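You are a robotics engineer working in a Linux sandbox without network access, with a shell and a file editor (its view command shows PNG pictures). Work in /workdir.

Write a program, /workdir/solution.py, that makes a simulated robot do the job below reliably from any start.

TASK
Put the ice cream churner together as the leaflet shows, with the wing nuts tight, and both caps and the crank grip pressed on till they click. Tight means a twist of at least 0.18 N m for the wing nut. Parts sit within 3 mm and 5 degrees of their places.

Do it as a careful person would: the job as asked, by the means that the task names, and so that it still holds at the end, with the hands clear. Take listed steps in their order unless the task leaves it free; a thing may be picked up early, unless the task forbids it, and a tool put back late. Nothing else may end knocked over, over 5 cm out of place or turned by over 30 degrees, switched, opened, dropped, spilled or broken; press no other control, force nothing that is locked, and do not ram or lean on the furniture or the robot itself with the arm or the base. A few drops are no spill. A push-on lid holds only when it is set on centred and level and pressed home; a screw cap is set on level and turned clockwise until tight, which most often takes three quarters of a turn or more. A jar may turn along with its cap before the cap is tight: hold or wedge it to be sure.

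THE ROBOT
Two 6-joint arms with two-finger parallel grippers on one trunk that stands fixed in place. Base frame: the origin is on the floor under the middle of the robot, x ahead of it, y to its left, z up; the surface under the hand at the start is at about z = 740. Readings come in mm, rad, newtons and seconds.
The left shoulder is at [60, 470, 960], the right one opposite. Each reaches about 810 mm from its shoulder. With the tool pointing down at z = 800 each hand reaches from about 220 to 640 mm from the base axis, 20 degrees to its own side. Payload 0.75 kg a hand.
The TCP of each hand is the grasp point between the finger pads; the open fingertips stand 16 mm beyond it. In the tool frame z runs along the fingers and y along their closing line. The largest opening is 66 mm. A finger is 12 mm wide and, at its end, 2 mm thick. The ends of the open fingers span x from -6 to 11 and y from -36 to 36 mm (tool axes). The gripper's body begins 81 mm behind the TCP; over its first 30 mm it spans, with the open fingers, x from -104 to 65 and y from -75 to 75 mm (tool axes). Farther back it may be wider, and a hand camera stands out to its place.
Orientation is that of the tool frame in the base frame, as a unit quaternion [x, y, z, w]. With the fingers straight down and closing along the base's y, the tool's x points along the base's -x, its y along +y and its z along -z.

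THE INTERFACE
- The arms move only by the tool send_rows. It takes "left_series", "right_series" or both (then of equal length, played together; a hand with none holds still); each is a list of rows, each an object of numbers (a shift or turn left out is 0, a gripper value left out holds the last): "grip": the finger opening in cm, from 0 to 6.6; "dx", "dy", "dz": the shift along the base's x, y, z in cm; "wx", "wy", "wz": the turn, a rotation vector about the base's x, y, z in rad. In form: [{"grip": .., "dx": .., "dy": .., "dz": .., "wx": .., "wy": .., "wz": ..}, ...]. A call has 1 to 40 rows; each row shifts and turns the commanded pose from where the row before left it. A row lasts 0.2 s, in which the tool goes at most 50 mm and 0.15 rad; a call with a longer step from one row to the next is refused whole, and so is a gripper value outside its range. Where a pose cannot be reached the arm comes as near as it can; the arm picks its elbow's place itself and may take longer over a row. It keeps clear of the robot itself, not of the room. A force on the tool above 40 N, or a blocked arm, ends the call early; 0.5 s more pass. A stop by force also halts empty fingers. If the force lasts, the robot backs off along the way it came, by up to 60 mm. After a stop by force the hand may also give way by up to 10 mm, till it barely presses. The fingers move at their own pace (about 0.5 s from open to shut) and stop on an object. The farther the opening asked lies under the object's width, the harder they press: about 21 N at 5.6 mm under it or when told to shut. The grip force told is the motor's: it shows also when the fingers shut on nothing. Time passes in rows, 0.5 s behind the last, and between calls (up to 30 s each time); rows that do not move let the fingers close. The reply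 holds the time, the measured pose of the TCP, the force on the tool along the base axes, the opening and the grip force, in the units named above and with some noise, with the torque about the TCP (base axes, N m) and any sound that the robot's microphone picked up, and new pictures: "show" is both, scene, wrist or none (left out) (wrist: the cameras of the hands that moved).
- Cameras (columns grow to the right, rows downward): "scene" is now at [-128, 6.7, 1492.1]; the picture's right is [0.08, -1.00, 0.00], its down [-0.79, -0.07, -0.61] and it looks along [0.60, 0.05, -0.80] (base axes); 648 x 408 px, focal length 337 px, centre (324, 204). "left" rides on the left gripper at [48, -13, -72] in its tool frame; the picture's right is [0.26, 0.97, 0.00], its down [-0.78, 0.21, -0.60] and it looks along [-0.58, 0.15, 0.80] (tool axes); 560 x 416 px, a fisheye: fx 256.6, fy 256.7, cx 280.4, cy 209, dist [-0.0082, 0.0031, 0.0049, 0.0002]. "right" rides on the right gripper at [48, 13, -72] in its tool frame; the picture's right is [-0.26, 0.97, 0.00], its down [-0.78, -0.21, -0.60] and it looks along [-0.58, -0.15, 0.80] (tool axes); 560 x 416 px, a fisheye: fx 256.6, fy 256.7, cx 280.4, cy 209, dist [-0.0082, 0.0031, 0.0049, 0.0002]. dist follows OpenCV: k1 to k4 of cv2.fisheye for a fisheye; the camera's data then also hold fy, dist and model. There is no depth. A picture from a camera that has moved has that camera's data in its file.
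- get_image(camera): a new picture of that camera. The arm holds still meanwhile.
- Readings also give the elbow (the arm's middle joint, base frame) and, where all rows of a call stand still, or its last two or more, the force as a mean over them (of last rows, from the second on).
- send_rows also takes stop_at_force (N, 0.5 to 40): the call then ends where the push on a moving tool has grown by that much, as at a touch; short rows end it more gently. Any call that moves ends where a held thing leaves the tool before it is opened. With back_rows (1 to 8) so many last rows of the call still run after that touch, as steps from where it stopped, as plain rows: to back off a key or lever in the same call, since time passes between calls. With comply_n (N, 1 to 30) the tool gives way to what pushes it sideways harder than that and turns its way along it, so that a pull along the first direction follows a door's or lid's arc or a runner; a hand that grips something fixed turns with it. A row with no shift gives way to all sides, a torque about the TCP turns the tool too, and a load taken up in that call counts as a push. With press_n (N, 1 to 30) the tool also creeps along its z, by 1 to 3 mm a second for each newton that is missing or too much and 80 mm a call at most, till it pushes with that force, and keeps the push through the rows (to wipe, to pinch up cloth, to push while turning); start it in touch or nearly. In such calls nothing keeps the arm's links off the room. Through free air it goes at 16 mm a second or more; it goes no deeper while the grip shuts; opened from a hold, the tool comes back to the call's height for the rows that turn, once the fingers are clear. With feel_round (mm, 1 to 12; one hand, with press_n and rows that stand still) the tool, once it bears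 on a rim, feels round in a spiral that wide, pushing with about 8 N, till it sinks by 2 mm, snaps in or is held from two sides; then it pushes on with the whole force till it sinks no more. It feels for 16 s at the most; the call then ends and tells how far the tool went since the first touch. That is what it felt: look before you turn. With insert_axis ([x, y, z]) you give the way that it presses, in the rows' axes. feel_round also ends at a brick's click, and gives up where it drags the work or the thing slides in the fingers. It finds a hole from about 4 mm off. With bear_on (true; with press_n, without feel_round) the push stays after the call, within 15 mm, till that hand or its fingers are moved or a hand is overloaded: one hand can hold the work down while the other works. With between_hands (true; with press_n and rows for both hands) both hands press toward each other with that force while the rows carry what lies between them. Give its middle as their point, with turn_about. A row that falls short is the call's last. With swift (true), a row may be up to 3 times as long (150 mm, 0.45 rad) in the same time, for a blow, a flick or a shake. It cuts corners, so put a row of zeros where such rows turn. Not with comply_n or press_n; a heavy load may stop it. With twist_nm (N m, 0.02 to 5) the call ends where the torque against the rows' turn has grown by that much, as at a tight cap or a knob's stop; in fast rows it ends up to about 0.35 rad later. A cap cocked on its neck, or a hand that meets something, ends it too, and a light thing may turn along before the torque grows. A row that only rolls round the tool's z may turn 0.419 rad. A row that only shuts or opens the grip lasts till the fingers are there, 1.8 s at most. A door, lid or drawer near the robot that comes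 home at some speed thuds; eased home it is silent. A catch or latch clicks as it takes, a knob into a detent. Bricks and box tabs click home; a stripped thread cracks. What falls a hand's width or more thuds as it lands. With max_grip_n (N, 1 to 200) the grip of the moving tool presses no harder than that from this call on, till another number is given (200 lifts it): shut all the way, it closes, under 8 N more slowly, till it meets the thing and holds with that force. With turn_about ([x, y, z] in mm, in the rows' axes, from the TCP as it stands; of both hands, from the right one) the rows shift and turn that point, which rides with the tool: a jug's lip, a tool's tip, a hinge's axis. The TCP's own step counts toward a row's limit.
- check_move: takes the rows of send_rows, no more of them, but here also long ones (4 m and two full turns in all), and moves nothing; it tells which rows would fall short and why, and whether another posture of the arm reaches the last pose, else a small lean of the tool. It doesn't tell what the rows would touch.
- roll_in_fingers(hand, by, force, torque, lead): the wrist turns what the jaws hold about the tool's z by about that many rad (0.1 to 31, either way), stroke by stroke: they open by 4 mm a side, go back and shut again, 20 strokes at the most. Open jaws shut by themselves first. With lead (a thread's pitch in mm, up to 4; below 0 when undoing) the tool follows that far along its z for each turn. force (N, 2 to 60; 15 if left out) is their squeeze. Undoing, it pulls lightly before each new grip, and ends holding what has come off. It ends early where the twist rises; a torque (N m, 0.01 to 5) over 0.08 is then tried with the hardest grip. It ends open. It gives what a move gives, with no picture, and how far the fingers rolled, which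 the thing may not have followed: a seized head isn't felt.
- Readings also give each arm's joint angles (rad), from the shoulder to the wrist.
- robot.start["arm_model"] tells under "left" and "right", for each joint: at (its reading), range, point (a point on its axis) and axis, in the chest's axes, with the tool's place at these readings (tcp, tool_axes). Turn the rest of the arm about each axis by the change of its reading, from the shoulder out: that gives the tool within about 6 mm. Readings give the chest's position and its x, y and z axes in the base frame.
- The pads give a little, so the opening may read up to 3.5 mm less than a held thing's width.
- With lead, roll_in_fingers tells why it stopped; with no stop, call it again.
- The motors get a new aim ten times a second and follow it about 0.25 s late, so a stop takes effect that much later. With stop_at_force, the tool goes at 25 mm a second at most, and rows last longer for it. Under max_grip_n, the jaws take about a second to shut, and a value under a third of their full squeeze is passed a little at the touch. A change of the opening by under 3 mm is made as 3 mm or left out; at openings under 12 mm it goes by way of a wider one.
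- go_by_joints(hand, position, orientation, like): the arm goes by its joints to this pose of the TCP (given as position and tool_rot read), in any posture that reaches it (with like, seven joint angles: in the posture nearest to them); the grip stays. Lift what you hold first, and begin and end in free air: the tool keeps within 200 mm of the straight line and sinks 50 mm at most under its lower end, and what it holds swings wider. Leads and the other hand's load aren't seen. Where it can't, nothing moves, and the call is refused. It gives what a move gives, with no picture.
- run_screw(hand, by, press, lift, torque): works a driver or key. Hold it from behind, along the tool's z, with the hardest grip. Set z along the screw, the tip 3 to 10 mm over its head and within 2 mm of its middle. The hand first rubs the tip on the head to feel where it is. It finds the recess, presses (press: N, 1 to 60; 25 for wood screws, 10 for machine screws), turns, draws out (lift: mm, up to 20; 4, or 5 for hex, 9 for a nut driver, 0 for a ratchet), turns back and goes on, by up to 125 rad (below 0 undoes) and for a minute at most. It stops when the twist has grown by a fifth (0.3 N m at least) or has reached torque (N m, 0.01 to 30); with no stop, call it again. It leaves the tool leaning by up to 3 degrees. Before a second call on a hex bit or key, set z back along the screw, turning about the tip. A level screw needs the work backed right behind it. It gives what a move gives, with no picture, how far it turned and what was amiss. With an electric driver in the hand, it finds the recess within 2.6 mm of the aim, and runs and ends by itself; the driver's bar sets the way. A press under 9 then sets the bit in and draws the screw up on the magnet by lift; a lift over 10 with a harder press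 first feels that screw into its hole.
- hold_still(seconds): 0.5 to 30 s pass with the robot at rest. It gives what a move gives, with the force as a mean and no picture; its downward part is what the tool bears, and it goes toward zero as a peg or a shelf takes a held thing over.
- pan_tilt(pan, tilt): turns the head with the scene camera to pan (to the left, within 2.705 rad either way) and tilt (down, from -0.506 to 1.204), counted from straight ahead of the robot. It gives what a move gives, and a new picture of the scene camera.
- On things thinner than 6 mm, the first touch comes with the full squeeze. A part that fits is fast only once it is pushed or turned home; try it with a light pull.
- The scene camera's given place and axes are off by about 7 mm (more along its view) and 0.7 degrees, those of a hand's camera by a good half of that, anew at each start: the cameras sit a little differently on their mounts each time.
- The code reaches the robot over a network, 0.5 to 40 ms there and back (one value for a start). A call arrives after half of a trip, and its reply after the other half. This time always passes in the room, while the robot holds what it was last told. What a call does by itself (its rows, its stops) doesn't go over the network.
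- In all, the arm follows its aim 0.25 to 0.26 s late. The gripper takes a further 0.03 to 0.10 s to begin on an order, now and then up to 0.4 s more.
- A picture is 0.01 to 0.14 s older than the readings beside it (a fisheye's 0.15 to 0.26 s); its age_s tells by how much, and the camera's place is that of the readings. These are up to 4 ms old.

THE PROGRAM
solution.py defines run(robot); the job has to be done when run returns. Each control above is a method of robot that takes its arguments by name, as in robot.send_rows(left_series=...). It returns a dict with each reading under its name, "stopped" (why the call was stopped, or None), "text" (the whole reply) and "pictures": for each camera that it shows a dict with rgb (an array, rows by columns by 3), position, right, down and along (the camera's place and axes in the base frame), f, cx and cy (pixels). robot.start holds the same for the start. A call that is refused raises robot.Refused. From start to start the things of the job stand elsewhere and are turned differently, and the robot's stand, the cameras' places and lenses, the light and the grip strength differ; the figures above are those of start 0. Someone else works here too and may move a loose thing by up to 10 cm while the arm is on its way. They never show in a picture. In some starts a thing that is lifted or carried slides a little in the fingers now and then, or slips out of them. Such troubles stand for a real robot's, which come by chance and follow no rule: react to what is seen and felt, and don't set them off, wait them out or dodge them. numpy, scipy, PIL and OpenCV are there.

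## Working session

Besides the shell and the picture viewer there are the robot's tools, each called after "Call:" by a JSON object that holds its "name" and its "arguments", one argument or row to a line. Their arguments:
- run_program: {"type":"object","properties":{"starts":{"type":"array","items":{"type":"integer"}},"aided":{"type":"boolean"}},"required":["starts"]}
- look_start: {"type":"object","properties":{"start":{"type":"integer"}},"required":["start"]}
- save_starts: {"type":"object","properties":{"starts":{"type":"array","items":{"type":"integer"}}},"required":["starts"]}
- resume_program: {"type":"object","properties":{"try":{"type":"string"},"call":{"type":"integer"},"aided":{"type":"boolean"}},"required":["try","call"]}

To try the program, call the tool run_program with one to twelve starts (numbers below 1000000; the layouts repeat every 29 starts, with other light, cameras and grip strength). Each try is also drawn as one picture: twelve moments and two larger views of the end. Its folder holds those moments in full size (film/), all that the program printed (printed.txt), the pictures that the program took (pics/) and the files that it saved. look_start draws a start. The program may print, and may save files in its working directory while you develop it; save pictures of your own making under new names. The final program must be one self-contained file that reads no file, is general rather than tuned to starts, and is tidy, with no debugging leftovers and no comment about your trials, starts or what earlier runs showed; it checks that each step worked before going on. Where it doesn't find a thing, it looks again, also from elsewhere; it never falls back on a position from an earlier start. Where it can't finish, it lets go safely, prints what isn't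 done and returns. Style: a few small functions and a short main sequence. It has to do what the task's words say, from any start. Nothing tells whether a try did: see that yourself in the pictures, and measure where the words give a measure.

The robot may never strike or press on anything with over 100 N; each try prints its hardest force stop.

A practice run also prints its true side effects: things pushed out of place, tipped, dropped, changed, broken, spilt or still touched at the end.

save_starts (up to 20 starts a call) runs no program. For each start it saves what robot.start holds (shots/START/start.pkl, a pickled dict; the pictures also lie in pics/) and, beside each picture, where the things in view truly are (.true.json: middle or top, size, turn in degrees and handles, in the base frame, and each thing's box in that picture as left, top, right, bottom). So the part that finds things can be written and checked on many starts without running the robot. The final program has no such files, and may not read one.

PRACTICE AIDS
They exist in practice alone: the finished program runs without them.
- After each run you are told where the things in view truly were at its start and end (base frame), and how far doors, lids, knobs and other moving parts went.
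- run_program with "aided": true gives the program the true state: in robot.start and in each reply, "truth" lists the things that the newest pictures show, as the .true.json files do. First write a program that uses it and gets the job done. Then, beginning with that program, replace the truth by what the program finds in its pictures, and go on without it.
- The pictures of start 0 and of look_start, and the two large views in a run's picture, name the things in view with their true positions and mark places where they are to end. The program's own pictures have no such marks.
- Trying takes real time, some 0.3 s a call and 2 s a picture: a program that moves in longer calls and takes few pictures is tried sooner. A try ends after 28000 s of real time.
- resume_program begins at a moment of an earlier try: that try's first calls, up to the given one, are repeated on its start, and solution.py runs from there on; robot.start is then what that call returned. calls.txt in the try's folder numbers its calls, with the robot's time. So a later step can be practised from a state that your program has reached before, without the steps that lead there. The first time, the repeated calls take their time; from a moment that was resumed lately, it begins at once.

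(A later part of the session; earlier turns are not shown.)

```bash
cd /workdir && cat src/things.py src/tune.py src/fit.py
```

```text
from fit import *
from parts import *


# ---------------------------------------------------------------- finding the parts

STANDING, LYING, UPENDED = np.eye(4), turned(X, np.pi / 2), turned(X, np.pi)
Kind = namedtuple("Kind", "count tint period starts stances")
KINDS = {  # the turn after which a kind looks the same, the turns to try, and how it may lie, as laid out first
    "tub": Kind(1, "wood", np.pi, 8, [STANDING]),
    "pack": Kind(4, "blue", 2 * np.pi, 6, [STANDING, turned(Y, np.pi / 2), turned(Y, -np.pi / 2)]),
    "large gear": Kind(1, "brass", 2 * np.pi, 1, [STANDING]), "lid": Kind(1, "white", 0, 1, [STANDING]),
    "bridge": Kind(1, "red", 2 * np.pi, 4, [STANDING]), "can": Kind(1, "dark", 0, 1, [STANDING, LYING]),
    "dasher": Kind(1, "white", np.pi / 2, 3, [STANDING, LYING @ turned(Z, np.pi / 4)]),
    "small gear": Kind(1, "brass", np.pi / 2, 1, [STANDING]), "rest": Kind(1, "wood", np.pi, 4, [STANDING]),
    "grip": Kind(1, "wood", 0, 1, [LYING, STANDING]), "white cap": Kind(1, "white", 0, 1, [STANDING, LYING]),
    "black cap": Kind(1, "dark", 0, 1, [STANDING, LYING]),
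    "nut": Kind(2, "steel", np.pi, 4, [turned(X, 1.69), STANDING])}
ALIKE = {"large gear": quarters(32), "small gear": quarters(12)[:3], "grip": [np.eye(4), frame(Z * 45, X * np.pi)]}
CELL = 4.0
GROUND = lattice((100, -800), (1000, 900), CELL)


class Thing:
    seated = tight = False
    score = votes = 0

    def __init__(self, kind, pose):
        self.kind, self.shape, self.pose = kind, SHAPES[kind], pose

    @property
    def middle(self):
        return apply(self.pose, self.shape.middle)

    @property
    def plain(self):
        """Whether the pictures showed enough of its edges; small things fit more easily by chance."""
        return self.score > (0.34 if np.ptp(self.shape.points) > 80 else 0.41)

    def freedom(self, shift, swing):
        """The spread of its pose as it lies on the table."""
        loose = {"bridge": 0.5, "nut": 0.3}.get(self.kind, 0)
        spins = KINDS[self.kind].period or lean_of(self.pose) > 0.5
        spread = np.diag([shift, shift, shift * loose, swing * loose, swing * loose, swing * bool(spins)])
        return about(self.middle - self.pose[:3, 3]) @ spread[:, spread.any(0)]


def orient(views, thing, others=()):
    """Chooses among the poses in which a thing looks nearly alike, by the last of its solids, which tells them apart."""
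    if thing.kind not in ALIKE:
        return
    sign, votes = Shape(thing.shape.solids[-1], spacing=0.5), np.zeros(len(ALIKE[thing.kind]))
    for i, turn in enumerate(ALIKE[thing.kind]):
        pose = thing.pose @ turn
        if thing.kind == "grip":
            pose = Fit(views, sign, pose, (1, 1, 0.5, 0, 0, 0), others, wide=False).pose
        for view in views:
            trace = Trace(view, sign, pose, [(thing.shape, pose), *others], 2000)
            if len(trace.index):
                votes[i] += (trace.misfits(1.2)[1] - 0.2) @ trace.lengths
    best = (thing.votes + votes).argmax()
    thing.pose, thing.votes = thing.pose @ ALIKE[thing.kind][best], np.roll(thing.votes + votes, -best)


def solids(things, but=None):
    return [(t.shape, t.pose) for t in things if t is not but]


def on_plan(plan, points):
    """What a plan of the ground holds at these points."""
    return sample(plan, (points[..., 1::-1] - GROUND[0, 0, ::-1]) / CELL)


class Table:
    """A plan of the table: where it is bare, and where it is open, that is clear of the leaflet."""

    def __init__(self, views):
        seen = np.sort([sample(v.colour("table") * v.clear, v.pixels(level(GROUND, TABLE))) for v in views], 0)
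        self.bare = seen[-1 - len(views) // 8:].mean(0)
        bare = cv2.morphologyEx(np.uint8(self.bare > 0.4), cv2.MORPH_OPEN, np.ones((5, 5)))
        outline = max(cv2.findContours(bare, cv2.RETR_EXTERNAL, cv2.CHAIN_APPROX_SIMPLE)[0], key=cv2.contourArea)
        self.top = cv2.fillConvexPoly(bare * 0, cv2.convexHull(outline), 1)
        hidden = (1 - bare) * (GROUND[..., 0] > 560) * np.maximum.accumulate(self.top)
        self.leaflet = cv2.morphologyEx(hidden, cv2.MORPH_OPEN, np.ones((10, 85)), borderValue=0)
        self.leaflet = np.maximum.accumulate(cv2.dilate(self.leaflet, np.ones((5, 25))) * hidden)
        self.open = self.vacant = cv2.erode(self.top * (1 - self.leaflet), np.ones((3, 3)))

    def avoid(self, point):
        """Keeps whatever covers the table near a point from being taken as room to set things down."""
        covered = cv2.morphologyEx(np.uint8(self.bare < 0.4), cv2.MORPH_OPEN, np.ones((2, 2)))
        self.vacant = self.vacant * (1 - covered * (np.linalg.norm(GROUND - point[:2], axis=2) < 125))


def unexplained(view, table, things):
    """Which pixels show neither the room nor the robot nor one of these things."""
    free = view.clear * on_plan(table.open, view.on_level(lattice((0, 0), view.clear.shape, 1)[..., ::-1], TABLE))
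    for thing in things:
        for solid in thing.shape.solids:
            pixels = view.pixels(apply(thing.pose, solid.ends[:, 0]))
            if abs(pixels).max() < 1500:
                cv2.fillConvexPoly(free, cv2.convexHull(np.int32(pixels)), 0)
    return np.float32(cv2.erode(free, np.ones((3, 3))))


def guesses(views, table, kind, known, stance):
    """Poses on the table in which a thing of that kind would cover its colour, the best first."""
    shape, rng = SHAPES[kind], np.random.default_rng(0)
    body = shape.filling[:60] if kind != "can" else level(np.r_[circle(38, 12), circle(15, 4)], 114)
    height = TABLE - apply(stance, shape.points)[:, 2].min() + 12 * (kind == "bridge")
    lying = frame((*-apply(stance, body).mean(0)[:2], height)) @ stance
    body, outline = apply(lying, body), apply(lying, shape.points)
    ring = outline[(outline[:, :2] @ circle(1, 12).T).argmax(0)] + level(circle(7, 12), 0)
    masks = [unexplained(view, table, known) for view in views]
    layers = [np.dstack([view.colour(KINDS[kind].tint) * mask, mask]) for view, mask in zip(views, masks)]

    def paint(points):
        like, seen = sum(sample(layer, view.pixels(points)) for view, layer in zip(views, layers)).T
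        return (like / (seen + 0.3 * np.sqrt(len(views)))).T

    def merit(places):
        turns, shifts = Rotation.from_rotvec(places[:, 2:] * -Z).as_matrix(), level(places[:, None, :2], 0)
        return paint(body @ turns + shifts).mean(1) * (0.1 + on_plan(table.bare, ring @ turns + shifts).mean(1))

    size = np.linalg.norm(body[:, :2], axis=1).mean()
    heat = cv2.GaussianBlur(paint(level(GROUND, body[:, 2].mean())), (0, 0), size / CELL / 2) * table.open
    peaks = np.argwhere((heat == cv2.dilate(heat, np.ones((int(size / 3) + 5,) * 2))) & (heat > 0.04))
    found = []
    for cell in peaks[np.argsort(-heat[tuple(peaks.T)])][:8]:
        places = np.c_[GROUND[tuple(cell)] + rng.normal(0, 2 + size / 4, (300, 2)), rng.uniform(0, 7, 300)]
        places = np.repeat(places[np.argsort(-merit(places))[:10]], 20, 0) + rng.normal(0, (2, 2, 0.1), (200, 3))
        merits = merit(places)
        found.append((merits.max(), upright(*places[merits.argmax()], 0) @ lying))
    return sorted(found, key=lambda guess: -guess[0])


def best_views(views, thing, count):
    """The views that show most of the thing."""
    points = apply(thing.pose, thing.shape.filling[:30])
    shown = [sample(v.clear, v.pixels(points)).mean() ** 2 / norm(v.pose[:3, 3] - thing.middle) for v in views]
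    return [views[i] for i in np.argsort(shown)[::-1][:count]]


def settle(views, thing, others, shift, swing, all_round=False):
    """Fits a thing to the views, if asked from several turns about its middle, and tells how well it fits."""
    views, fits, kind = best_views(views, thing, 4), [], KINDS[thing.kind]
    period, starts = (2 * np.pi, 2 * kind.starts) if lean_of(thing.pose) > 0.7 else (kind.period, kind.starts)
    for angle in np.arange(starts if all_round else 1) * period / starts:
        start = Thing(thing.kind, frame(thing.middle, Z * angle) @ frame(-thing.middle) @ thing.pose)
        fits.append(Fit(views, thing.shape, start.pose, start.freedom(shift, swing), solids(others, thing)))
    best = max(fits, key=lambda fit: fit.score)
    unhidden = sum(len(Trace(view, thing.shape, best.pose).index) for view in views)
    thing.pose, thing.score = best.pose, best.score * min(1, best.seen / (0.6 * unhidden + 1))
    return thing.score


def find(views, table, kind, known, stances):
    """One more thing of a kind, or None if the views show none."""
    found = []
    for stance in stances:
        options, tried = guesses(views, table, kind, known, stance), []
        for merit, pose in options:
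            if merit > 0.4 * options[0][0] and not any(thing.score > 0.52 for _, thing in tried):
                thing = Thing(kind, pose)
                tried.append((merit * settle(views, thing, known, 8, 0.25, all_round=True) ** 3, thing))
        found += tried
    thing = max(found, key=lambda pair: pair[0], default=(0, None))[1]
    return thing if thing and thing.plain else None
from things import *
from arm import *


# ---------------------------------------------------------------- calibration

ERRORS = np.array([0.05] * 6 + [3, 3, 3, 0.006, 0.006, 0.001])
SURVEY = [(0.15, 290, 1000, 0, -0.3, 0), (0.05, 420, 1030, 0.35, 0.5, 0), (-0.45, 440, 1010, 0.35, 1.2, -0.9),
          (-0.5, 340, 980, 0, 2.5, 0), (-0.75, 520, 1040, 0.5, 0, 0), (-0.85, 450, 990, 0.35, -1.3, 1.2),
          (-1.1, 500, 980, 0.15, -0.4, 0), (-0.7, 360, 1020, 0.25, -2.4, -1.4)]
WANDER = np.repeat([0.8, 0.003], 3)


def find_mount(arm, views):
    """Finds how the camera sits on the hand, from the edges of the open fingers."""
    plain = [View(view.picture, camera_mount(arm.side)) for view in views]
    knuckles = [(fingers(OPEN, tuple(KNUCKLE)), np.eye(4))]
    fit = Fit(plain, fingers(OPEN), np.eye(4), camera_spread(plain[0], np.eye(4), 4, 0.007), knuckles)
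    arm.mount = inv(fit.pose) @ camera_mount(arm.side)


def align(view, things, shift, swing):
    """Corrects the pose of a view by the things in it."""
    group = Shape(*[Placed(solid, thing.pose) for thing in things for solid in thing.shape.solids], spacing=3)
    fit = Fit(view, group, np.eye(4), camera_spread(view, np.eye(4), shift, swing))
    view.pose = inv(fit.pose) @ view.pose


def calibrate(arms, views, things):
    """Adjusts the arms' errors, the views' poses and the things' poses to each other."""
    sizes = [12] * len(arms) + [6] * len(views) + [t.freedom(1, 1).shape[1] for t in things]
    slot = dict(zip(arms + views + things, np.split(np.eye(sum(sizes)), np.cumsum(sizes))))
    traces = [(v, t, Trace(v, t.shape, t.pose, solids(things, t), 120)) for v in views for t in things]
    for reach in (3, 3, 2, 2, 1.5, 1.2):
        terms = [(slot[arm], np.diag(ERRORS ** -2), -arm.errors / ERRORS ** 2) for arm in arms]
        for view in views:
            rows, weights = slot[view], np.repeat([8, 0.012], 3) ** -2
            miss = gap(view.pose, View.stated(view.picture))
            if view.arm:
                side, q = view.arm.side, view.q + view.arm.offsets
                joints = about(forward(side, q)[:3, 3] - view.pose[:3, 3]) @ jacobian(side, q)
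                rows = rows - np.c_[joints, about(shoulder(side) - view.pose[:3, 3])] @ slot[view.arm]
                miss = gap(view.pose, view.arm.pose(view.q) @ view.arm.mount)
                weights = WANDER ** -2 / (1 + norm(miss / WANDER) ** 2 / 25)
            terms.append((rows, np.diag(weights), weights * miss))
        for view, thing, trace in traces:
            if len(trace.index) > 11:
                trace.move_to(thing.pose)
                known, pull = trace.evidence(reach)
                depth = np.r_[thing.middle - view.pose[:3, 3], 0, 0, 0] * 0.03
                blind = np.eye(6) - np.outer(known @ depth, depth) / (depth @ known @ depth + 8)
                known, pull = blind @ known, blind @ pull
                carried = about(view.pose[:3, 3] - thing.pose[:3, 3]) @ slot[view]
                terms.append((thing.freedom(1, 0.02) @ slot[thing] - carried, known / 8, pull / 8))
        step = np.linalg.solve(sum(rows.T @ known @ rows for rows, known, _ in terms) + np.eye(sum(sizes)) / 100,
                               sum(rows.T @ pull for rows, _, pull in terms))
        for arm in arms:
            arm.correct(arm.errors + slot[arm] @ step)
        for view in views:
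            view.pose = nudged(view.pose, slot[view] @ step)
        for thing in things:
            thing.pose = nudged(thing.pose, thing.freedom(1, 0.02) @ slot[thing] @ step)


def find_all(views, table, kinds, things, fallen=False):
    """Adds to the known things those that are missing."""
    for kind in kinds:
        while sum(thing.kind == kind for thing in things) < KINDS[kind].count:
            thing = find(views, table, kind, things, KINDS[kind].stances[:None if fallen else 1])
            if not thing:
                break
            things.append(thing)
    return things


def understand(arms, scene, views):
    """Calibrates the arms by the things in their pictures, and gives the table and the things."""
    things = [t for t in find_all([scene], Table([scene]), list(KINDS)[:5], []) if t.score > 0.47]
    for arm in arms:
        find_mount(arm, [view for view in views if view.arm is arm][:3])
    for swing in (0.05, 0.012):
        for view in views:
            view.pose = view.arm.pose(view.q) @ view.arm.mount
            align(view, things, 100 * swing + 3, swing)
        calibrate(arms, [scene] + views, things)
    for view in views:
        view.pose = view.arm.pose(view.q) @ view.arm.mount
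    table = Table([scene] + views)
    things = find_all([scene] + views, table, KINDS, [])
    for thing in things:
        orient(best_views(views, thing, 6), thing, solids(things, thing))
    calibrate(arms, [scene] + views, things)
    table = Table([scene] + views)
    for bridge in (thing for thing in things if thing.kind == "bridge"):
        table.avoid(bridge.middle)
    return table, things


def tour(robot, arms, move, round_=0):
    """Looks the table over with the head and with both hands, from other places in each round."""
    views = []
    for arm in arms:
        move(arm, arm.home())
    scene = View(robot.pan_tilt(pan=0, tilt=0.9)["pictures"]["scene"])
    for arm in arms:
        for stance in SURVEY:
            move(arm, arm.over(*stance + np.sin(2.0 * round_) * np.array([0.14, 0, 0, 0, 0.45, 0])))
            views.append(arm.look())
        move(arm, arm.home())
    return scene, views
from view import *


# ---------------------------------------------------------------- fitting shapes to pictures

BINS = 8


def edge_maps(view):
    """Edge strength in per cent by direction, at the blurs 4, 2 and 1 px."""
    if view.maps is None:
        gx, gy = (cv2.Sobel(view.tone, -1, i, 1 - i) / 8 for i in (1, 0))
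        xx, xy, yy = (gx * gx).sum(2), (gx * gy).sum(2), (gy * gy).sum(2)
        strength = np.sqrt(xx + yy) + 1e-6
        layers = []
        for c, s in polar(1, np.arange(BINS) * np.pi / BINS):
            aligned = np.float32((c * c * xx + 2 * c * s * xy + s * s * yy) / strength ** 2) ** 4
            layers.append(aligned * strength ** 2 / (strength ** 2 + 0.15) * view.clear)
        sharp = np.stack(layers, -1)
        sharp = 100 * sharp - 50 * cv2.blur(sharp, (9, 9))
        view.maps = {1: np.int8(sharp)}
        for blur in (2, 4):
            wide = cv2.dilate(sharp, np.ones((blur + 1, blur + 1)))
            view.maps[blur] = np.int8(cv2.GaussianBlur(wide, (0, 0), blur * 0.6))
    return view.maps


class Trace:
    """The visible edge points of a posed shape, and how their pixels move with the pose."""

    def __init__(self, view, shape, pose, others=(), most=400):
        self.view, self.index = view, visible_edges(view, shape, pose, others, most)
        self.local, self.pieces = shape.points[self.index], shape.pieces[self.index]
        self.move_to(pose)

    def move_to(self, pose):
        points = apply(pose, self.local)
        self.pixels, self.normals, self.lengths = across(self.view, points, self.pieces @ pose[:3, :3].T)
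        self.weights = np.minimum(self.lengths, 2 * np.median(self.lengths) if len(points) else 1)
        self.weights /= self.weights.sum() + 1e-9
        arms = points - pose[:3, 3]
        shifts = np.array([np.broadcast_to(e, arms.shape) for e in (X, Y, Z)] + [np.cross(e, arms) for e in (X, Y, Z)])
        self.motion = (self.view.pixels(points + 1e-3 * shifts) - self.pixels) / 1e-3
        self.slopes = np.einsum("knj,nj->nk", self.motion, self.normals)

    def scores(self, steps, blur):
        """How well the edges lie on the picture's after each of these steps."""
        maps = edge_maps(self.view)[blur]
        spots = np.float32(steps) @ np.float32(self.motion.reshape(6, -1)) + np.float32(self.pixels.ravel() + 0.5)
        columns = np.clip(spots[:, 0::2], 0, maps.shape[1] - 1).astype(np.int32)
        rows = np.clip(spots[:, 1::2], 0, maps.shape[0] - 1).astype(np.int32)
        bins = np.round(np.arctan2(self.normals[:, 1], self.normals[:, 0]) * BINS / np.pi).astype(np.int32) % BINS
        return maps.take((rows * maps.shape[1] + columns) * BINS + bins) @ np.float32(self.weights)

    def misfits(self, reach):
        """For each point the offset of the nearest good edge, and the trust in it."""
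        offsets, slope = contrast(self.view, self.pixels, self.normals, reach + 1)
        a, b, c = slope[:, :-2], slope[:, 1:-1], slope[:, 2:]
        places = offsets[1:-1] + 0.25 * (a - c) / np.minimum(a - 2 * b + c, -1e-6)
        trust = ((b > a) & (b >= c)) * b ** 2 / (b ** 2 + 0.1) / (1 + (2 * places / reach) ** 2) ** 2
        best = np.arange(len(trust)), trust.argmax(1)
        return places[best], trust[best]

    def evidence(self, reach):
        """What the edges tell about a step of the pose: the two sides of its normal equations."""
        misfit, trust = self.misfits(reach)
        weighted = self.slopes.T * trust * self.weights * 300
        return weighted @ self.slopes, weighted @ misfit


def search(traces, spread, offset, rng):
    """The step within the spread that lays the edges best, by a population that narrows down."""
    stiffness = sum((t.slopes @ spread).T * t.weights @ (t.slopes @ spread) for t in traces) / len(traces)
    reach = np.sqrt(np.trace(stiffness))
    crowd = rng.standard_normal((int(np.clip(reach * 250, 600, 4000)), spread.shape[1])) * 1.2 - offset
    crowd[0] = 0
    for blur, jitter in ((4, 2.5), (4, 1.5), (2, 1.2), (2, 0.8), (1, 0.6), (1, 0.3))[0 if reach > 4 else 2:]:
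        merit = sum(t.scores(crowd @ spread.T, blur) for t in traces) - ((crowd + offset) ** 2).sum(1) / 2
        best = crowd[np.argsort(-merit)[:len(crowd) // 12]]
        shape = np.linalg.cholesky(np.linalg.inv(stiffness / jitter ** 2 + 4 * np.eye(len(stiffness))))
        crowd = np.r_[best, np.repeat(best, 10, 0) + rng.standard_normal((10 * len(best), len(shape))) @ shape.T]
    return crowd[0]


class Fit:
    """The pose of a shape as one or more views show it.

    The spread says how far the guess may be off: six deviations, or the columns of a matrix.
    """

    def __init__(self, views, shape, guess, spread, others=(), wide=True):
        views = views if isinstance(views, list) else [views]
        spread = np.diag(spread)[:, np.array(spread) > 0] if np.ndim(spread) == 1 else spread
        self.pose, self.score, self.seen, self.known = guess, 0.0, 0, np.zeros((6, 6))
        offset, rng = np.zeros(spread.shape[1]), np.random.default_rng(0)
        for reaches in ((), (), (2.5, 2), (1.5, 1.2, 1.2))[0 if wide else 2:]:
            traces = [t for t in (Trace(v, shape, self.pose, others) for v in views) if len(t.index) > 11]
            if not traces:
                return
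            if not reaches:
                offset = offset + search(traces, spread, offset, rng)
                self.pose = nudged(guess, spread @ offset)
            for reach in reaches:
                offset = offset + self.refine(traces, spread, offset, reach)
                self.pose = nudged(guess, spread @ offset)
                for trace in traces:
                    trace.move_to(self.pose)
        self.score = np.mean([t.misfits(2.0)[1] @ t.weights for t in traces])
        self.seen, self.strain = sum(len(t.index) for t in traces), norm(offset)

    def refine(self, traces, spread, offset, reach):
        self.known, pull = map(sum, zip(*(trace.evidence(reach) for trace in traces)))
        return np.linalg.solve(spread.T @ self.known @ spread + np.eye(len(offset)), spread.T @ pull - offset)


def camera_spread(view, pose, shift, swing):
    """The spread of a thing's seeming pose when the camera's own is unsure."""
    arm = pose[:3, 3] - view.pose[:3, 3]
    return np.array([np.r_[e * shift, 0, 0, 0] for e in (X, Y, Z)]
                    + [np.r_[np.cross(e, arm), e] * swing for e in (X, Y, Z)]).T
```

```bash
cd /workdir && cat src/geom.py src/shapes.py src/view.py devlib.py v.py solution.py
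```

```text
from collections import namedtuple
from contextlib import suppress
from functools import cache, cached_property

import cv2
import numpy as np
from scipy.spatial import ConvexHull
from scipy.spatial.transform import Rotation

X, Y, Z = np.eye(3)
TABLE = 740.0


# ---------------------------------------------------------------- geometry

def unit(v):
    return v / np.maximum(np.linalg.norm(v, axis=-1, keepdims=True), 1e-9)


def norm(v):
    return float(np.linalg.norm(v))


def wrap(angle, period=2 * np.pi):
    return (angle + period / 2) % period - period / 2


def frame(at=(0, 0, 0), turn=(0, 0, 0)):
    """A pose (4 by 4) from a place and a rotation vector or matrix."""
    pose = np.eye(4)
    turn = np.asarray(turn, float)
    pose[:3, :3] = turn if turn.ndim == 2 else cv2.Rodrigues(turn)[0]
    pose[:3, 3] = at
    return pose


def turned(axis, angle):
    return frame(turn=axis * angle)


def inv(pose):
    return frame(-pose[:3, :3].T @ pose[:3, 3], pose[:3, :3].T)


def apply(pose, points):
    return np.asarray(points, float) @ pose[:3, :3].T + pose[:3, 3]


def rotvec(pose):
    return Rotation.from_matrix(pose[:3, :3]).as_rotvec()


def yaw_of(pose):
    return np.arctan2(pose[1, 0], pose[0, 0])


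def lean_of(pose):
    return np.arccos(np.clip(pose[2, 2], -1, 1))


def upright(x, y, yaw=0.0, z=TABLE):
    return frame((x, y, z), Z * yaw)


def nudged(pose, step):
    """The pose shifted by step[:3] and turned about its own origin by step[3:]."""
    return frame(pose[:3, 3] + step[:3], frame(turn=step[3:])[:3, :3] @ pose[:3, :3])


def gap(a, b):
    """The step that nudges pose a onto pose b."""
    return np.r_[b[:3, 3] - a[:3, 3], rotvec(b @ inv(a))]


def polar(radius, angles):
    return np.stack([radius * np.cos(angles), radius * np.sin(angles)], -1)


def circle(radius, count=32, at=(0, 0)):
    return polar(radius, np.arange(count) * 2 * np.pi / count) + at


def lattice(low, high, step):
    return np.stack(np.meshgrid(*[np.arange(a, b, step) for a, b in zip(low, high)], indexing="ij"), -1)


def level(points, z):
    return np.concatenate([points, np.full_like(points[..., :1], z)], -1)


def about(arm):
    """Turns a step about a point into the same step about an origin that lies arm before it."""
    return np.block([[np.eye(3), np.cross(np.eye(3), arm)], [np.zeros((3, 3)), np.eye(3)]])
from geom import *


# ---------------------------------------------------------------- shapes

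class Solid:
    """An outline that is either swept along z or spun about z, with its edges."""

    CELL = 0.25

    def __init__(self, outline, heights=None, place=np.eye(4), hollow=False):
        self.outline, self.heights, self.place = np.array(outline, float), heights, place
        self.hollow, self.raster = hollow, None
        side = unit(np.roll(self.outline, -1, 0) - self.outline)
        normals = side[:, ::-1] * (1, -1)
        ends, faces, sharp = self.swept(normals) if heights else self.spun(normals)
        self.ends, self.faces, self.sharp = apply(place, ends), faces @ place[:3, :3].T, sharp

    def swept(self, normals):
        low, high = (np.c_[self.outline, np.full(len(normals), z)] for z in self.heights)
        out = np.c_[normals, np.zeros(len(normals))]
        before, up = np.roll(out, 1, 0), np.tile(Z, (len(out), 1))
        ends = [(high, np.roll(high, -1, 0)), (low, np.roll(low, -1, 0)), (low, high)]
        faces = [(out, up), (out, -up), (out, before)]
        sharp = np.r_[np.ones(2 * len(out), bool), (out * before).sum(1) < 0.85]
        keep = len(out) if self.heights[0] == self.heights[1] else None
        return (np.concatenate(ends, 1).swapaxes(0, 1)[:keep],
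                np.concatenate([(up, up)] if keep else faces, 1).swapaxes(0, 1), sharp[:keep])

    def spun(self, normals, count=48):
        angles = np.arange(count) * 2 * np.pi / count
        half = np.pi / count

        def ring(point, shift=0.0):
            return np.c_[polar(point[0], angles + shift), np.full(count, point[1])]

        ends, faces, sharp = [], [], []
        for i, (a, b) in enumerate(zip(self.outline, np.roll(self.outline, -1, 0))):
            if a[0] > 0:
                ends.append((ring(a), ring(a, 2 * half)))
                faces.append((ring(normals[i], half), ring(normals[i - 1], half)))
                sharp += [normals[i] @ normals[i - 1] < 0.85] * count
            if a[0] + b[0] > 0 and abs(normals[i, 0]) > 0.1:
                ends.append((ring(a), ring(b)))
                faces.append((ring(normals[i], half), ring(normals[i], -half)))
                sharp += [False] * count
        return (np.concatenate(ends, 1).swapaxes(0, 1), np.concatenate(faces, 1).swapaxes(0, 1),
                np.array(sharp))

    def holds(self, points):
        """Which of the points lie inside."""
        corner = self.outline.min(0) - 1
        if self.raster is None:
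            cells = np.round((self.outline - corner) / self.CELL).astype(np.int32)
            self.raster = cv2.fillPoly(np.zeros(cells.max(0)[::-1] + 3, np.uint8), [cells], 1) > 0
        p = apply(inv(self.place), points)
        flat = p[..., :2] if self.heights else np.stack([np.hypot(p[..., 0], p[..., 1]), p[..., 2]], -1)
        cell = np.clip((flat - corner) / self.CELL + 0.5, 0, np.array(self.raster.shape[::-1]) - 1).astype(int)
        inside = self.raster[cell[..., 1], cell[..., 0]]
        if self.heights:
            inside &= (p[..., 2] > self.heights[0]) & (p[..., 2] < self.heights[1])
        return inside

    def blocks(self, points, eye):
        """Which of the points it hides from the eye."""
        low, high = self.ends.min((0, 1)), self.ends.max((0, 1))
        rays = unit(eye - points) + 1e-9
        a, b = (low - points) / rays, (high - points) / rays
        near, far = np.maximum(np.minimum(a, b).max(1), 1.5), np.maximum(a, b).min(1)
        hit = far > near
        if hit.any():
            steps = np.linspace(near[hit], far[hit], int(np.clip((far - near).max() / 1.0, 8, 120)))
            hit[hit] = self.holds(points[hit] + steps[..., None] * rays[hit]).any(0)
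        return hit


class Hull(Solid):
    """The convex solid around some corners."""

    def __init__(self, corners):
        hull = ConvexHull(corners)
        self.planes, normals = hull.equations, hull.equations[:, :3]
        pairs = [(i, j, np.delete(hull.simplices[i], k)) for i, near in enumerate(hull.neighbors)
                 for k, j in enumerate(near) if i < j and normals[i] @ normals[j] < 0.999]
        self.ends = np.array([hull.points[ends] for _, _, ends in pairs])
        self.faces = np.array([normals[[i, j]] for i, j, _ in pairs])
        self.sharp = self.faces.prod(1).sum(1) < 0.85

    def holds(self, points):
        return (points @ self.planes[:, :3].T + self.planes[:, 3] < 0).all(-1)


class Placed:
    """A solid moved to a pose."""

    def __init__(self, solid, pose):
        self.solid, self.back = solid, inv(pose)
        self.ends, self.faces, self.sharp = apply(pose, solid.ends), solid.faces @ pose[:3, :3].T, solid.sharp

    def blocks(self, points, eye):
        return self.solid.blocks(apply(self.back, points), apply(self.back, eye))


def spun(*profile, at=(0, 0)):
    """A turned piece from (radius, height) corners, outside upward first."""
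    return Solid(profile, place=frame((*at, 0)))


def rod(radius, low, high, at=(0, 0), tip=0.0):
    top = [(radius, high - tip), (radius - tip, high)] if tip else [(radius, high)]
    return spun((0, low), (radius, low), *top, (0, high), at=at)


def box(x0, x1, y0, y1, z0, z1, place=np.eye(4)):
    return Solid([(x0, y0), (x1, y0), (x1, y1), (x0, y1)], (z0, z1), place)


def mark(outline, z):
    """A line on an upward face, such as the rim of a hole."""
    return Solid(outline, (z, z))


class Shape:
    """Solids that make up one thing, with points strewn along their edges."""

    def __init__(self, *solids, spacing=1.5):
        self.solids = solids
        self.ends, faces, sharp = (np.concatenate([getattr(s, key) for s in solids])
                                   for key in ("ends", "faces", "sharp"))
        lengths = np.linalg.norm(self.ends[:, 1] - self.ends[:, 0], axis=1)
        counts = np.ceil(lengths / spacing).astype(int)
        self.edge = edge = np.repeat(np.arange(len(counts)), counts)
        self.share = (np.arange(len(edge)) - (np.cumsum(counts) - counts)[edge] + 0.5) / counts[edge]
        along = (self.ends[:, 1] - self.ends[:, 0])[edge]
        self.points = self.ends[edge, 0] + along * self.share[:, None]
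        self.pieces = along / counts[edge, None]
        self.faces, self.sharp = faces[edge], sharp[edge]
        self.spacing, self.middle = spacing, (self.points.min(0) + self.points.max(0)) / 2

    def holds(self, points):
        return np.any([solid.holds(points) for solid in self.solids], 0)

    @cached_property
    def filling(self):
        """Points all through its body, in random order."""
        grid = lattice(self.points.min(0) + 0.6, self.points.max(0), self.spacing * 1.2).reshape(-1, 3)
        return np.random.default_rng(0).permutation(grid[self.holds(grid)])

    def blocks(self, points, eye):
        hidden = np.zeros(len(points), bool)
        for solid in self.solids:
            hidden[~hidden] = solid.blocks(points[~hidden], eye)
        return hidden

    def showing(self, eye):
        """The indices of the edge points that face the eye."""
        facing = np.einsum("nkj,nj->nk", self.faces, eye - self.points) > 0
        return np.flatnonzero(np.where(self.sharp, facing.any(1), facing[:, 0] != facing[:, 1]))
from shapes import *


# ---------------------------------------------------------------- pictures

TINTS = {  # log red/green, log blue/green and log green against the table top: mean and scatter
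    "table": ((0, 0, 0), (0.09, 0.07, 1.2)), "wood": ((0.66, -0.4, -0.15), (0.17, 0.15, 0.6)),
    "blue": ((-0.44, 0.38, -0.2), (0.2, 0.12, 0.6)), "red": ((1.35, -0.05, -0.7), (0.35, 0.15, 0.6)),
    "brass": ((0.42, -0.24, 0.45), (0.13, 0.08, 0.45)), "white": ((0.36, 0, 0.65), (0.13, 0.08, 0.3)),
    "steel": ((0.32, 0.03, 0.2), (0.13, 0.08, 0.7)), "dark": ((0.36, 0.02, -0.65), (0.13, 0.08, 0.35))}


class View:
    """One picture, with its lens and the pose of its camera."""

    def __init__(self, picture, pose=None):
        self.picture, self.rgb, self.likeness, self.maps = picture, picture["rgb"], {}, None
        self.focal = np.array([picture["f"], picture.get("fy", picture["f"])])
        self.centre = np.array([picture["cx"], picture["cy"]]) - 0.5
        self.dist = picture.get("dist")
        self.pose, self.arm = self.stated(picture) if pose is None else pose, None
        self.tone = cv2.GaussianBlur(np.sqrt(self.rgb.astype(np.float32) + 8), (0, 0), 0.6)
        self.clear = np.ones(self.rgb.shape[:2], np.uint8)
        if self.dist is not None:
            self.clear = cv2.circle(self.clear * 0, tuple(self.centre.astype(int)), 272, 1, -1)

    @staticmethod
    def stated(picture):
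        axes = Rotation.from_matrix(np.array([picture[k] for k in ("right", "down", "along")]).T)
        return frame(picture["position"], axes.as_matrix())

    def bend(self, angle):
        return angle * (1 + sum(k * angle ** (2 * i + 2) for i, k in enumerate(self.dist)))

    def pixels(self, points):
        p = apply(inv(self.pose), points)
        if self.dist is None:
            return p[..., :2] / np.maximum(p[..., 2:], 1e-3) * self.focal + self.centre
        side = np.maximum(np.hypot(p[..., :1], p[..., 1:2]), 1e-9)
        return p[..., :2] / side * self.bend(np.arctan2(side, p[..., 2:])) * self.focal + self.centre

    def rays(self, pixels):
        p = (np.asarray(pixels, float) - self.centre) / self.focal
        side = np.maximum(np.linalg.norm(p, axis=-1, keepdims=True), 1e-9)
        angle = np.arctan(side) if self.dist is None else side * side / self.bend(side)
        return np.concatenate([p / side * np.sin(angle), np.cos(angle)], -1) @ self.pose[:3, :3].T

    def cover(self, points, border=5):
        """Marks the outline around these points as not clear."""
        outline = cv2.convexHull(np.int32(np.round(self.pixels(points))))
        cv2.polylines(cv2.fillConvexPoly(self.clear, outline, 0), [outline], True, 0, border)
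        self.maps = None

    def colour(self, tint):
        """How much each pixel looks like that tint, from 0 to 1."""
        if tint not in self.likeness:
            red, green, blue = cv2.split(np.log(cv2.GaussianBlur(np.float32(self.rgb), (0, 0), 0.7) + 4))
            colours = np.dstack([red - green, blue - green, green])
            near = colours[(self.clear > 0) & (green > 3.7)][::7]
            top = np.array([-0.32, -0.09, 0])
            for width in (0.25, 0.15, 0.1, 0.07):
                top = np.median(np.r_[near[np.linalg.norm((near - top)[:, :2], axis=1) < width], [top]], 0)
            mean, scatter = np.float32(TINTS[tint])
            distance = (((colours - np.float32(top) - mean) / scatter) ** 2).sum(2)
            self.likeness[tint] = np.uint8(255 * np.exp(-distance / 2) + 0.5)
        return self.likeness[tint] / np.float32(255)

    def on_level(self, pixels, z):
        """Where these pixels meet the level plane at height z."""
        rays = self.rays(pixels)
        return self.pose[:3, 3] + rays * (z - self.pose[2, 3]) / np.minimum(rays[..., 2:], -0.02)


def sample(image, pixels):
    spots = np.float32(pixels).reshape(-1, pixels.shape[-2], 2)
    values = cv2.remap(image, spots, None, cv2.INTER_LINEAR, borderMode=cv2.BORDER_CONSTANT)
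    return values.reshape(pixels.shape[:-1] + image.shape[2:])


def visible_edges(view, shape, pose, others=(), most=500):
    """The indices of the edge points of a posed shape that the view shows."""
    eye = apply(inv(pose), view.pose[:3, 3])
    index = shape.showing(eye)
    index = index[sample(view.clear, view.pixels(apply(pose, shape.points[index]))) > 0] if len(index) else index
    index = index[::1 + len(index) // (2 * most)]
    for other, place in [(shape, pose), *others]:
        there = inv(place) @ pose
        lifted = shape.points[index] + 0.45 * unit(shape.faces[index].sum(1))
        index = index[~other.blocks(apply(there, lifted), apply(there, eye))]
    return index[::1 + len(index) // most]


def across(view, points, pieces):
    """Pixels of edge points, the directions across their edges and the pixel lengths they stand for."""
    pixels = view.pixels(points)
    along = view.pixels(points + pieces) - pixels
    return pixels, unit(along)[:, ::-1] * (1, -1), np.linalg.norm(along, axis=1)


def contrast(view, pixels, normals, reach, step=0.5):
    """How sharply the picture changes across each edge, at offsets from -reach to reach."""
    offsets = np.arange(-reach - step, reach + 1.5 * step, step)
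    line = pixels[:, None] + normals[:, None] * offsets[:, None]
    side = normals[:, None, ::-1] * (1, -1)
    tones = sum(sample(view.tone, line + side * s) for s in (-1.2, 0, 1.2)) / 3
    slope = np.linalg.norm(tones[:, 2:] - tones[:, :-2], axis=2) / (2 * step)
    return offsets[1:-1], slope * (sample(view.clear, line[:, 1:-1]) > 0)
"""dev: counting robot, state save/load"""
import sys,os; os.environ['OMP_NUM_THREADS']='1'; os.environ['OPENBLAS_NUM_THREADS']='1'
sys.path.insert(0,'/workdir/src')
import pickle, numpy as np
np.set_printoptions(precision=2,suppress=True,linewidth=170)
DEG=np.array([1,1,1,57.3,57.3,57.3])
class Counted:
    def __init__(s,robot,n=0): s.__dict__.update(r=robot,n=n,start=robot.start,Refused=robot.Refused)
    def __getattr__(s,k):
        f=getattr(s.r,k)
        def call(**kw):
            s.n+=1
            if s.n>getattr(Counted,'LIMIT',1e9): raise SystemExit('call limit')
            return f(**kw)
        return call
class Saver(pickle.Pickler):
    def persistent_id(s,o):
        from shapes import Shape
        from parts import SHAPES
        if isinstance(o,Counted): return 'robot'
        if isinstance(o,Shape):
            for k,v in SHAPES.items():
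                if v is o: return k
def save(robot,name,state):
    with open(f'{name}.state','wb') as f: Saver(f).dump((robot.n,state))
    print('saved',name,'call',robot.n)
def load(robot,path):
    from parts import SHAPES
    r=Counted(robot) if robot else None
    class L(pickle.Unpickler):
        def persistent_load(s,k): return r if k=='robot' else SHAPES[k]
    n,state=L(open('/workdir/runs/'+path+'.state','rb')).load()
    if r: r.n=n
    return r,state
def truth(robot,*names):
    r=robot.get_image(camera='scene')
    for t in r['truth']['things'] if isinstance(r['truth'],dict) else r['truth']:
        if any(n in t['name'] for n in names): print('TRUE',{k:t[k] for k in t if k not in('box','size')})
def log_views(bench):
    """every wrist view goes to views.pkl with the calibrated poses"""
    from arm import Arm
    plain=Arm.look
    def look(arm):
        v=plain(arm)
        with open('views.pkl','ab') as f:
            pickle.dump(dict(n=arm.robot.n,side=arm.side,picture=v.picture,pose=v.pose,tool=v.tool,mount=arm.mount,opening=arm.opening,q=arm.q,
                 held=arm.held and arm.held.kind,hold=arm.hold,things=[(t.kind,t.pose) for t in bench.things],truth=arm.reply.get('truth')),f)
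        return v
    Arm.look=look
    send=Arm.send
    def logged(arm,aims,*a,**k):
        q0=arm.q
        try: send(arm,aims,*a,**k)
        finally:
            if 'heard:' in arm.reply['text']: print('  HEARD',arm.robot.n,arm.reply['text'].partition('heard:')[2])
        r=arm.reply
        with open('sends.pkl','ab') as f:
            pickle.dump(dict(n=arm.robot.n,side=arm.side,aims=aims,q0=q0,q=arm.q,t=r['t'],w=np.r_[r[arm.side+'_wrist_force'],r[arm.side+'_moment']],held=arm.held and arm.held.kind,stopped=arm.stopped,trim=arm.trim.copy(),text=r['text']),f)
    Arm.send=logged
def records(path):
    out=[]
    with open(f'/workdir/runs/{path}.pkl','rb') as f:
        while True:
            try: out.append(pickle.load(f))
            except EOFError: return out
def views(run):
    from view import View
    from hand import mask_fingers
    out={}
    with open(f'/workdir/runs/{run}/views.pkl','rb') as f:
        while True:
            try: d=pickle.load(f)
            except EOFError: return out
            v=View(d['picture'],d['pose']); mask_fingers(v,d['mount'],d['opening']); v.__dict__.update({k:d[k] for k in d if k not in('picture','pose')}); out[d['n']]=v
def world(s):
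    """calibrated survey of run 015: arms, table, things, views"""
    from c8 import offline
    from parts import SHAPES
    class L(pickle.Unpickler):
        def persistent_load(s,k): return SHAPES[k]
    arms,table,things,poses=L(open(f'/workdir/tmp/w{s}.pkl','rb')).load()
    _,V=offline(s)
    for v,p in zip(V,poses): v.pose=p
    return arms,table,things,V
def dev_run(robot,troubles=7):
    """full job with logging; gives up after so many troubles"""
    import job,builtins,time
    r=Counted(robot); count=[0]; t0=time.time()
    def watch(bench):
        log_views(bench); save(r,'s',bench)
        print('things',[(t.kind,float(round(t.score,2))) for t in bench.things])
    job.watch=watch; job.keep=lambda bench,name:(save(r,name,bench),print('real %.0f s'%(time.time()-t0)))
    def say(*a,**k):
        print(*a,'@',r.n,flush=True)
        if a and str(a[0]).startswith('Trying') and 'otherwise' not in a[0]:
            count[0]+=1
            if count[0]>troubles: raise SystemExit
    job.print=say
    try: job.run(r)
    except SystemExit: print('GAVE UP (dev limit)')
# v.py RUN KINDS CALLS... : overlay of the believed poses on logged views
from devlib import *
from calib import draw,sheet
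from job import *
V=views(sys.argv[1]); kinds=sys.argv[2].split(',')
if len(sys.argv)<4: print([(n,v.held) for n,v in V.items()]); sys.exit()
ims=[]
for n in sys.argv[3:]:
    v=V[int(n)]; items=[]
    T=[(k,p) for k,p in v.things if k==kinds[0]]
    k,p=min(T,key=lambda t:norm(t[1][:3,3]-v.tool[:3,3]))
    if v.held==k: p=v.tool@inv(v.hold)
    items=[(SHAPES[k],p)]
    A=v.pixels(apply(p,SHAPES[k].points)); c=(A.min(0)+A.max(0))/2; r=(A.max(0)-A.min(0)).max()/2+int(os.environ.get('PAD',25)); size=int(os.environ.get('SIZE',520))
    items+=[(SHAPES[k],v.tool@inv(v.hold) if v.held==k else p) for k,p in v.things if k in kinds[1:]]
    s=size/(2*r); lo=c-r
    im=cv2.warpAffine(v.rgb[...,::-1].copy(),np.array([[s,0,-lo[0]*s],[0,s,-lo[1]*s]]),(size,size),flags=cv2.INTER_CUBIC)
    if not os.environ.get('RAW'):
      for (S,p),col in zip(items,[(255,0,255),(0,255,255),(0,255,0),(255,255,0),(0,0,255)]*5):
        for q in v.pixels(apply(p,S.points[visible_edges(v,S,p,[o for o in items if o[1] is not p],3000)])): cv2.circle(im,tuple(np.round((q-lo)*s*16).astype(int)),12,col,-1,cv2.LINE_AA,4)
    cv2.putText(im,n,(4,14),0,0.5,(0,255,255),1); ims.append(im)
sheet(ims,cols=min(3,len(ims)))
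import sys; sys.path.insert(0,'/workdir')
from devlib import *
import job
def run(robot): dev_run(robot)
```

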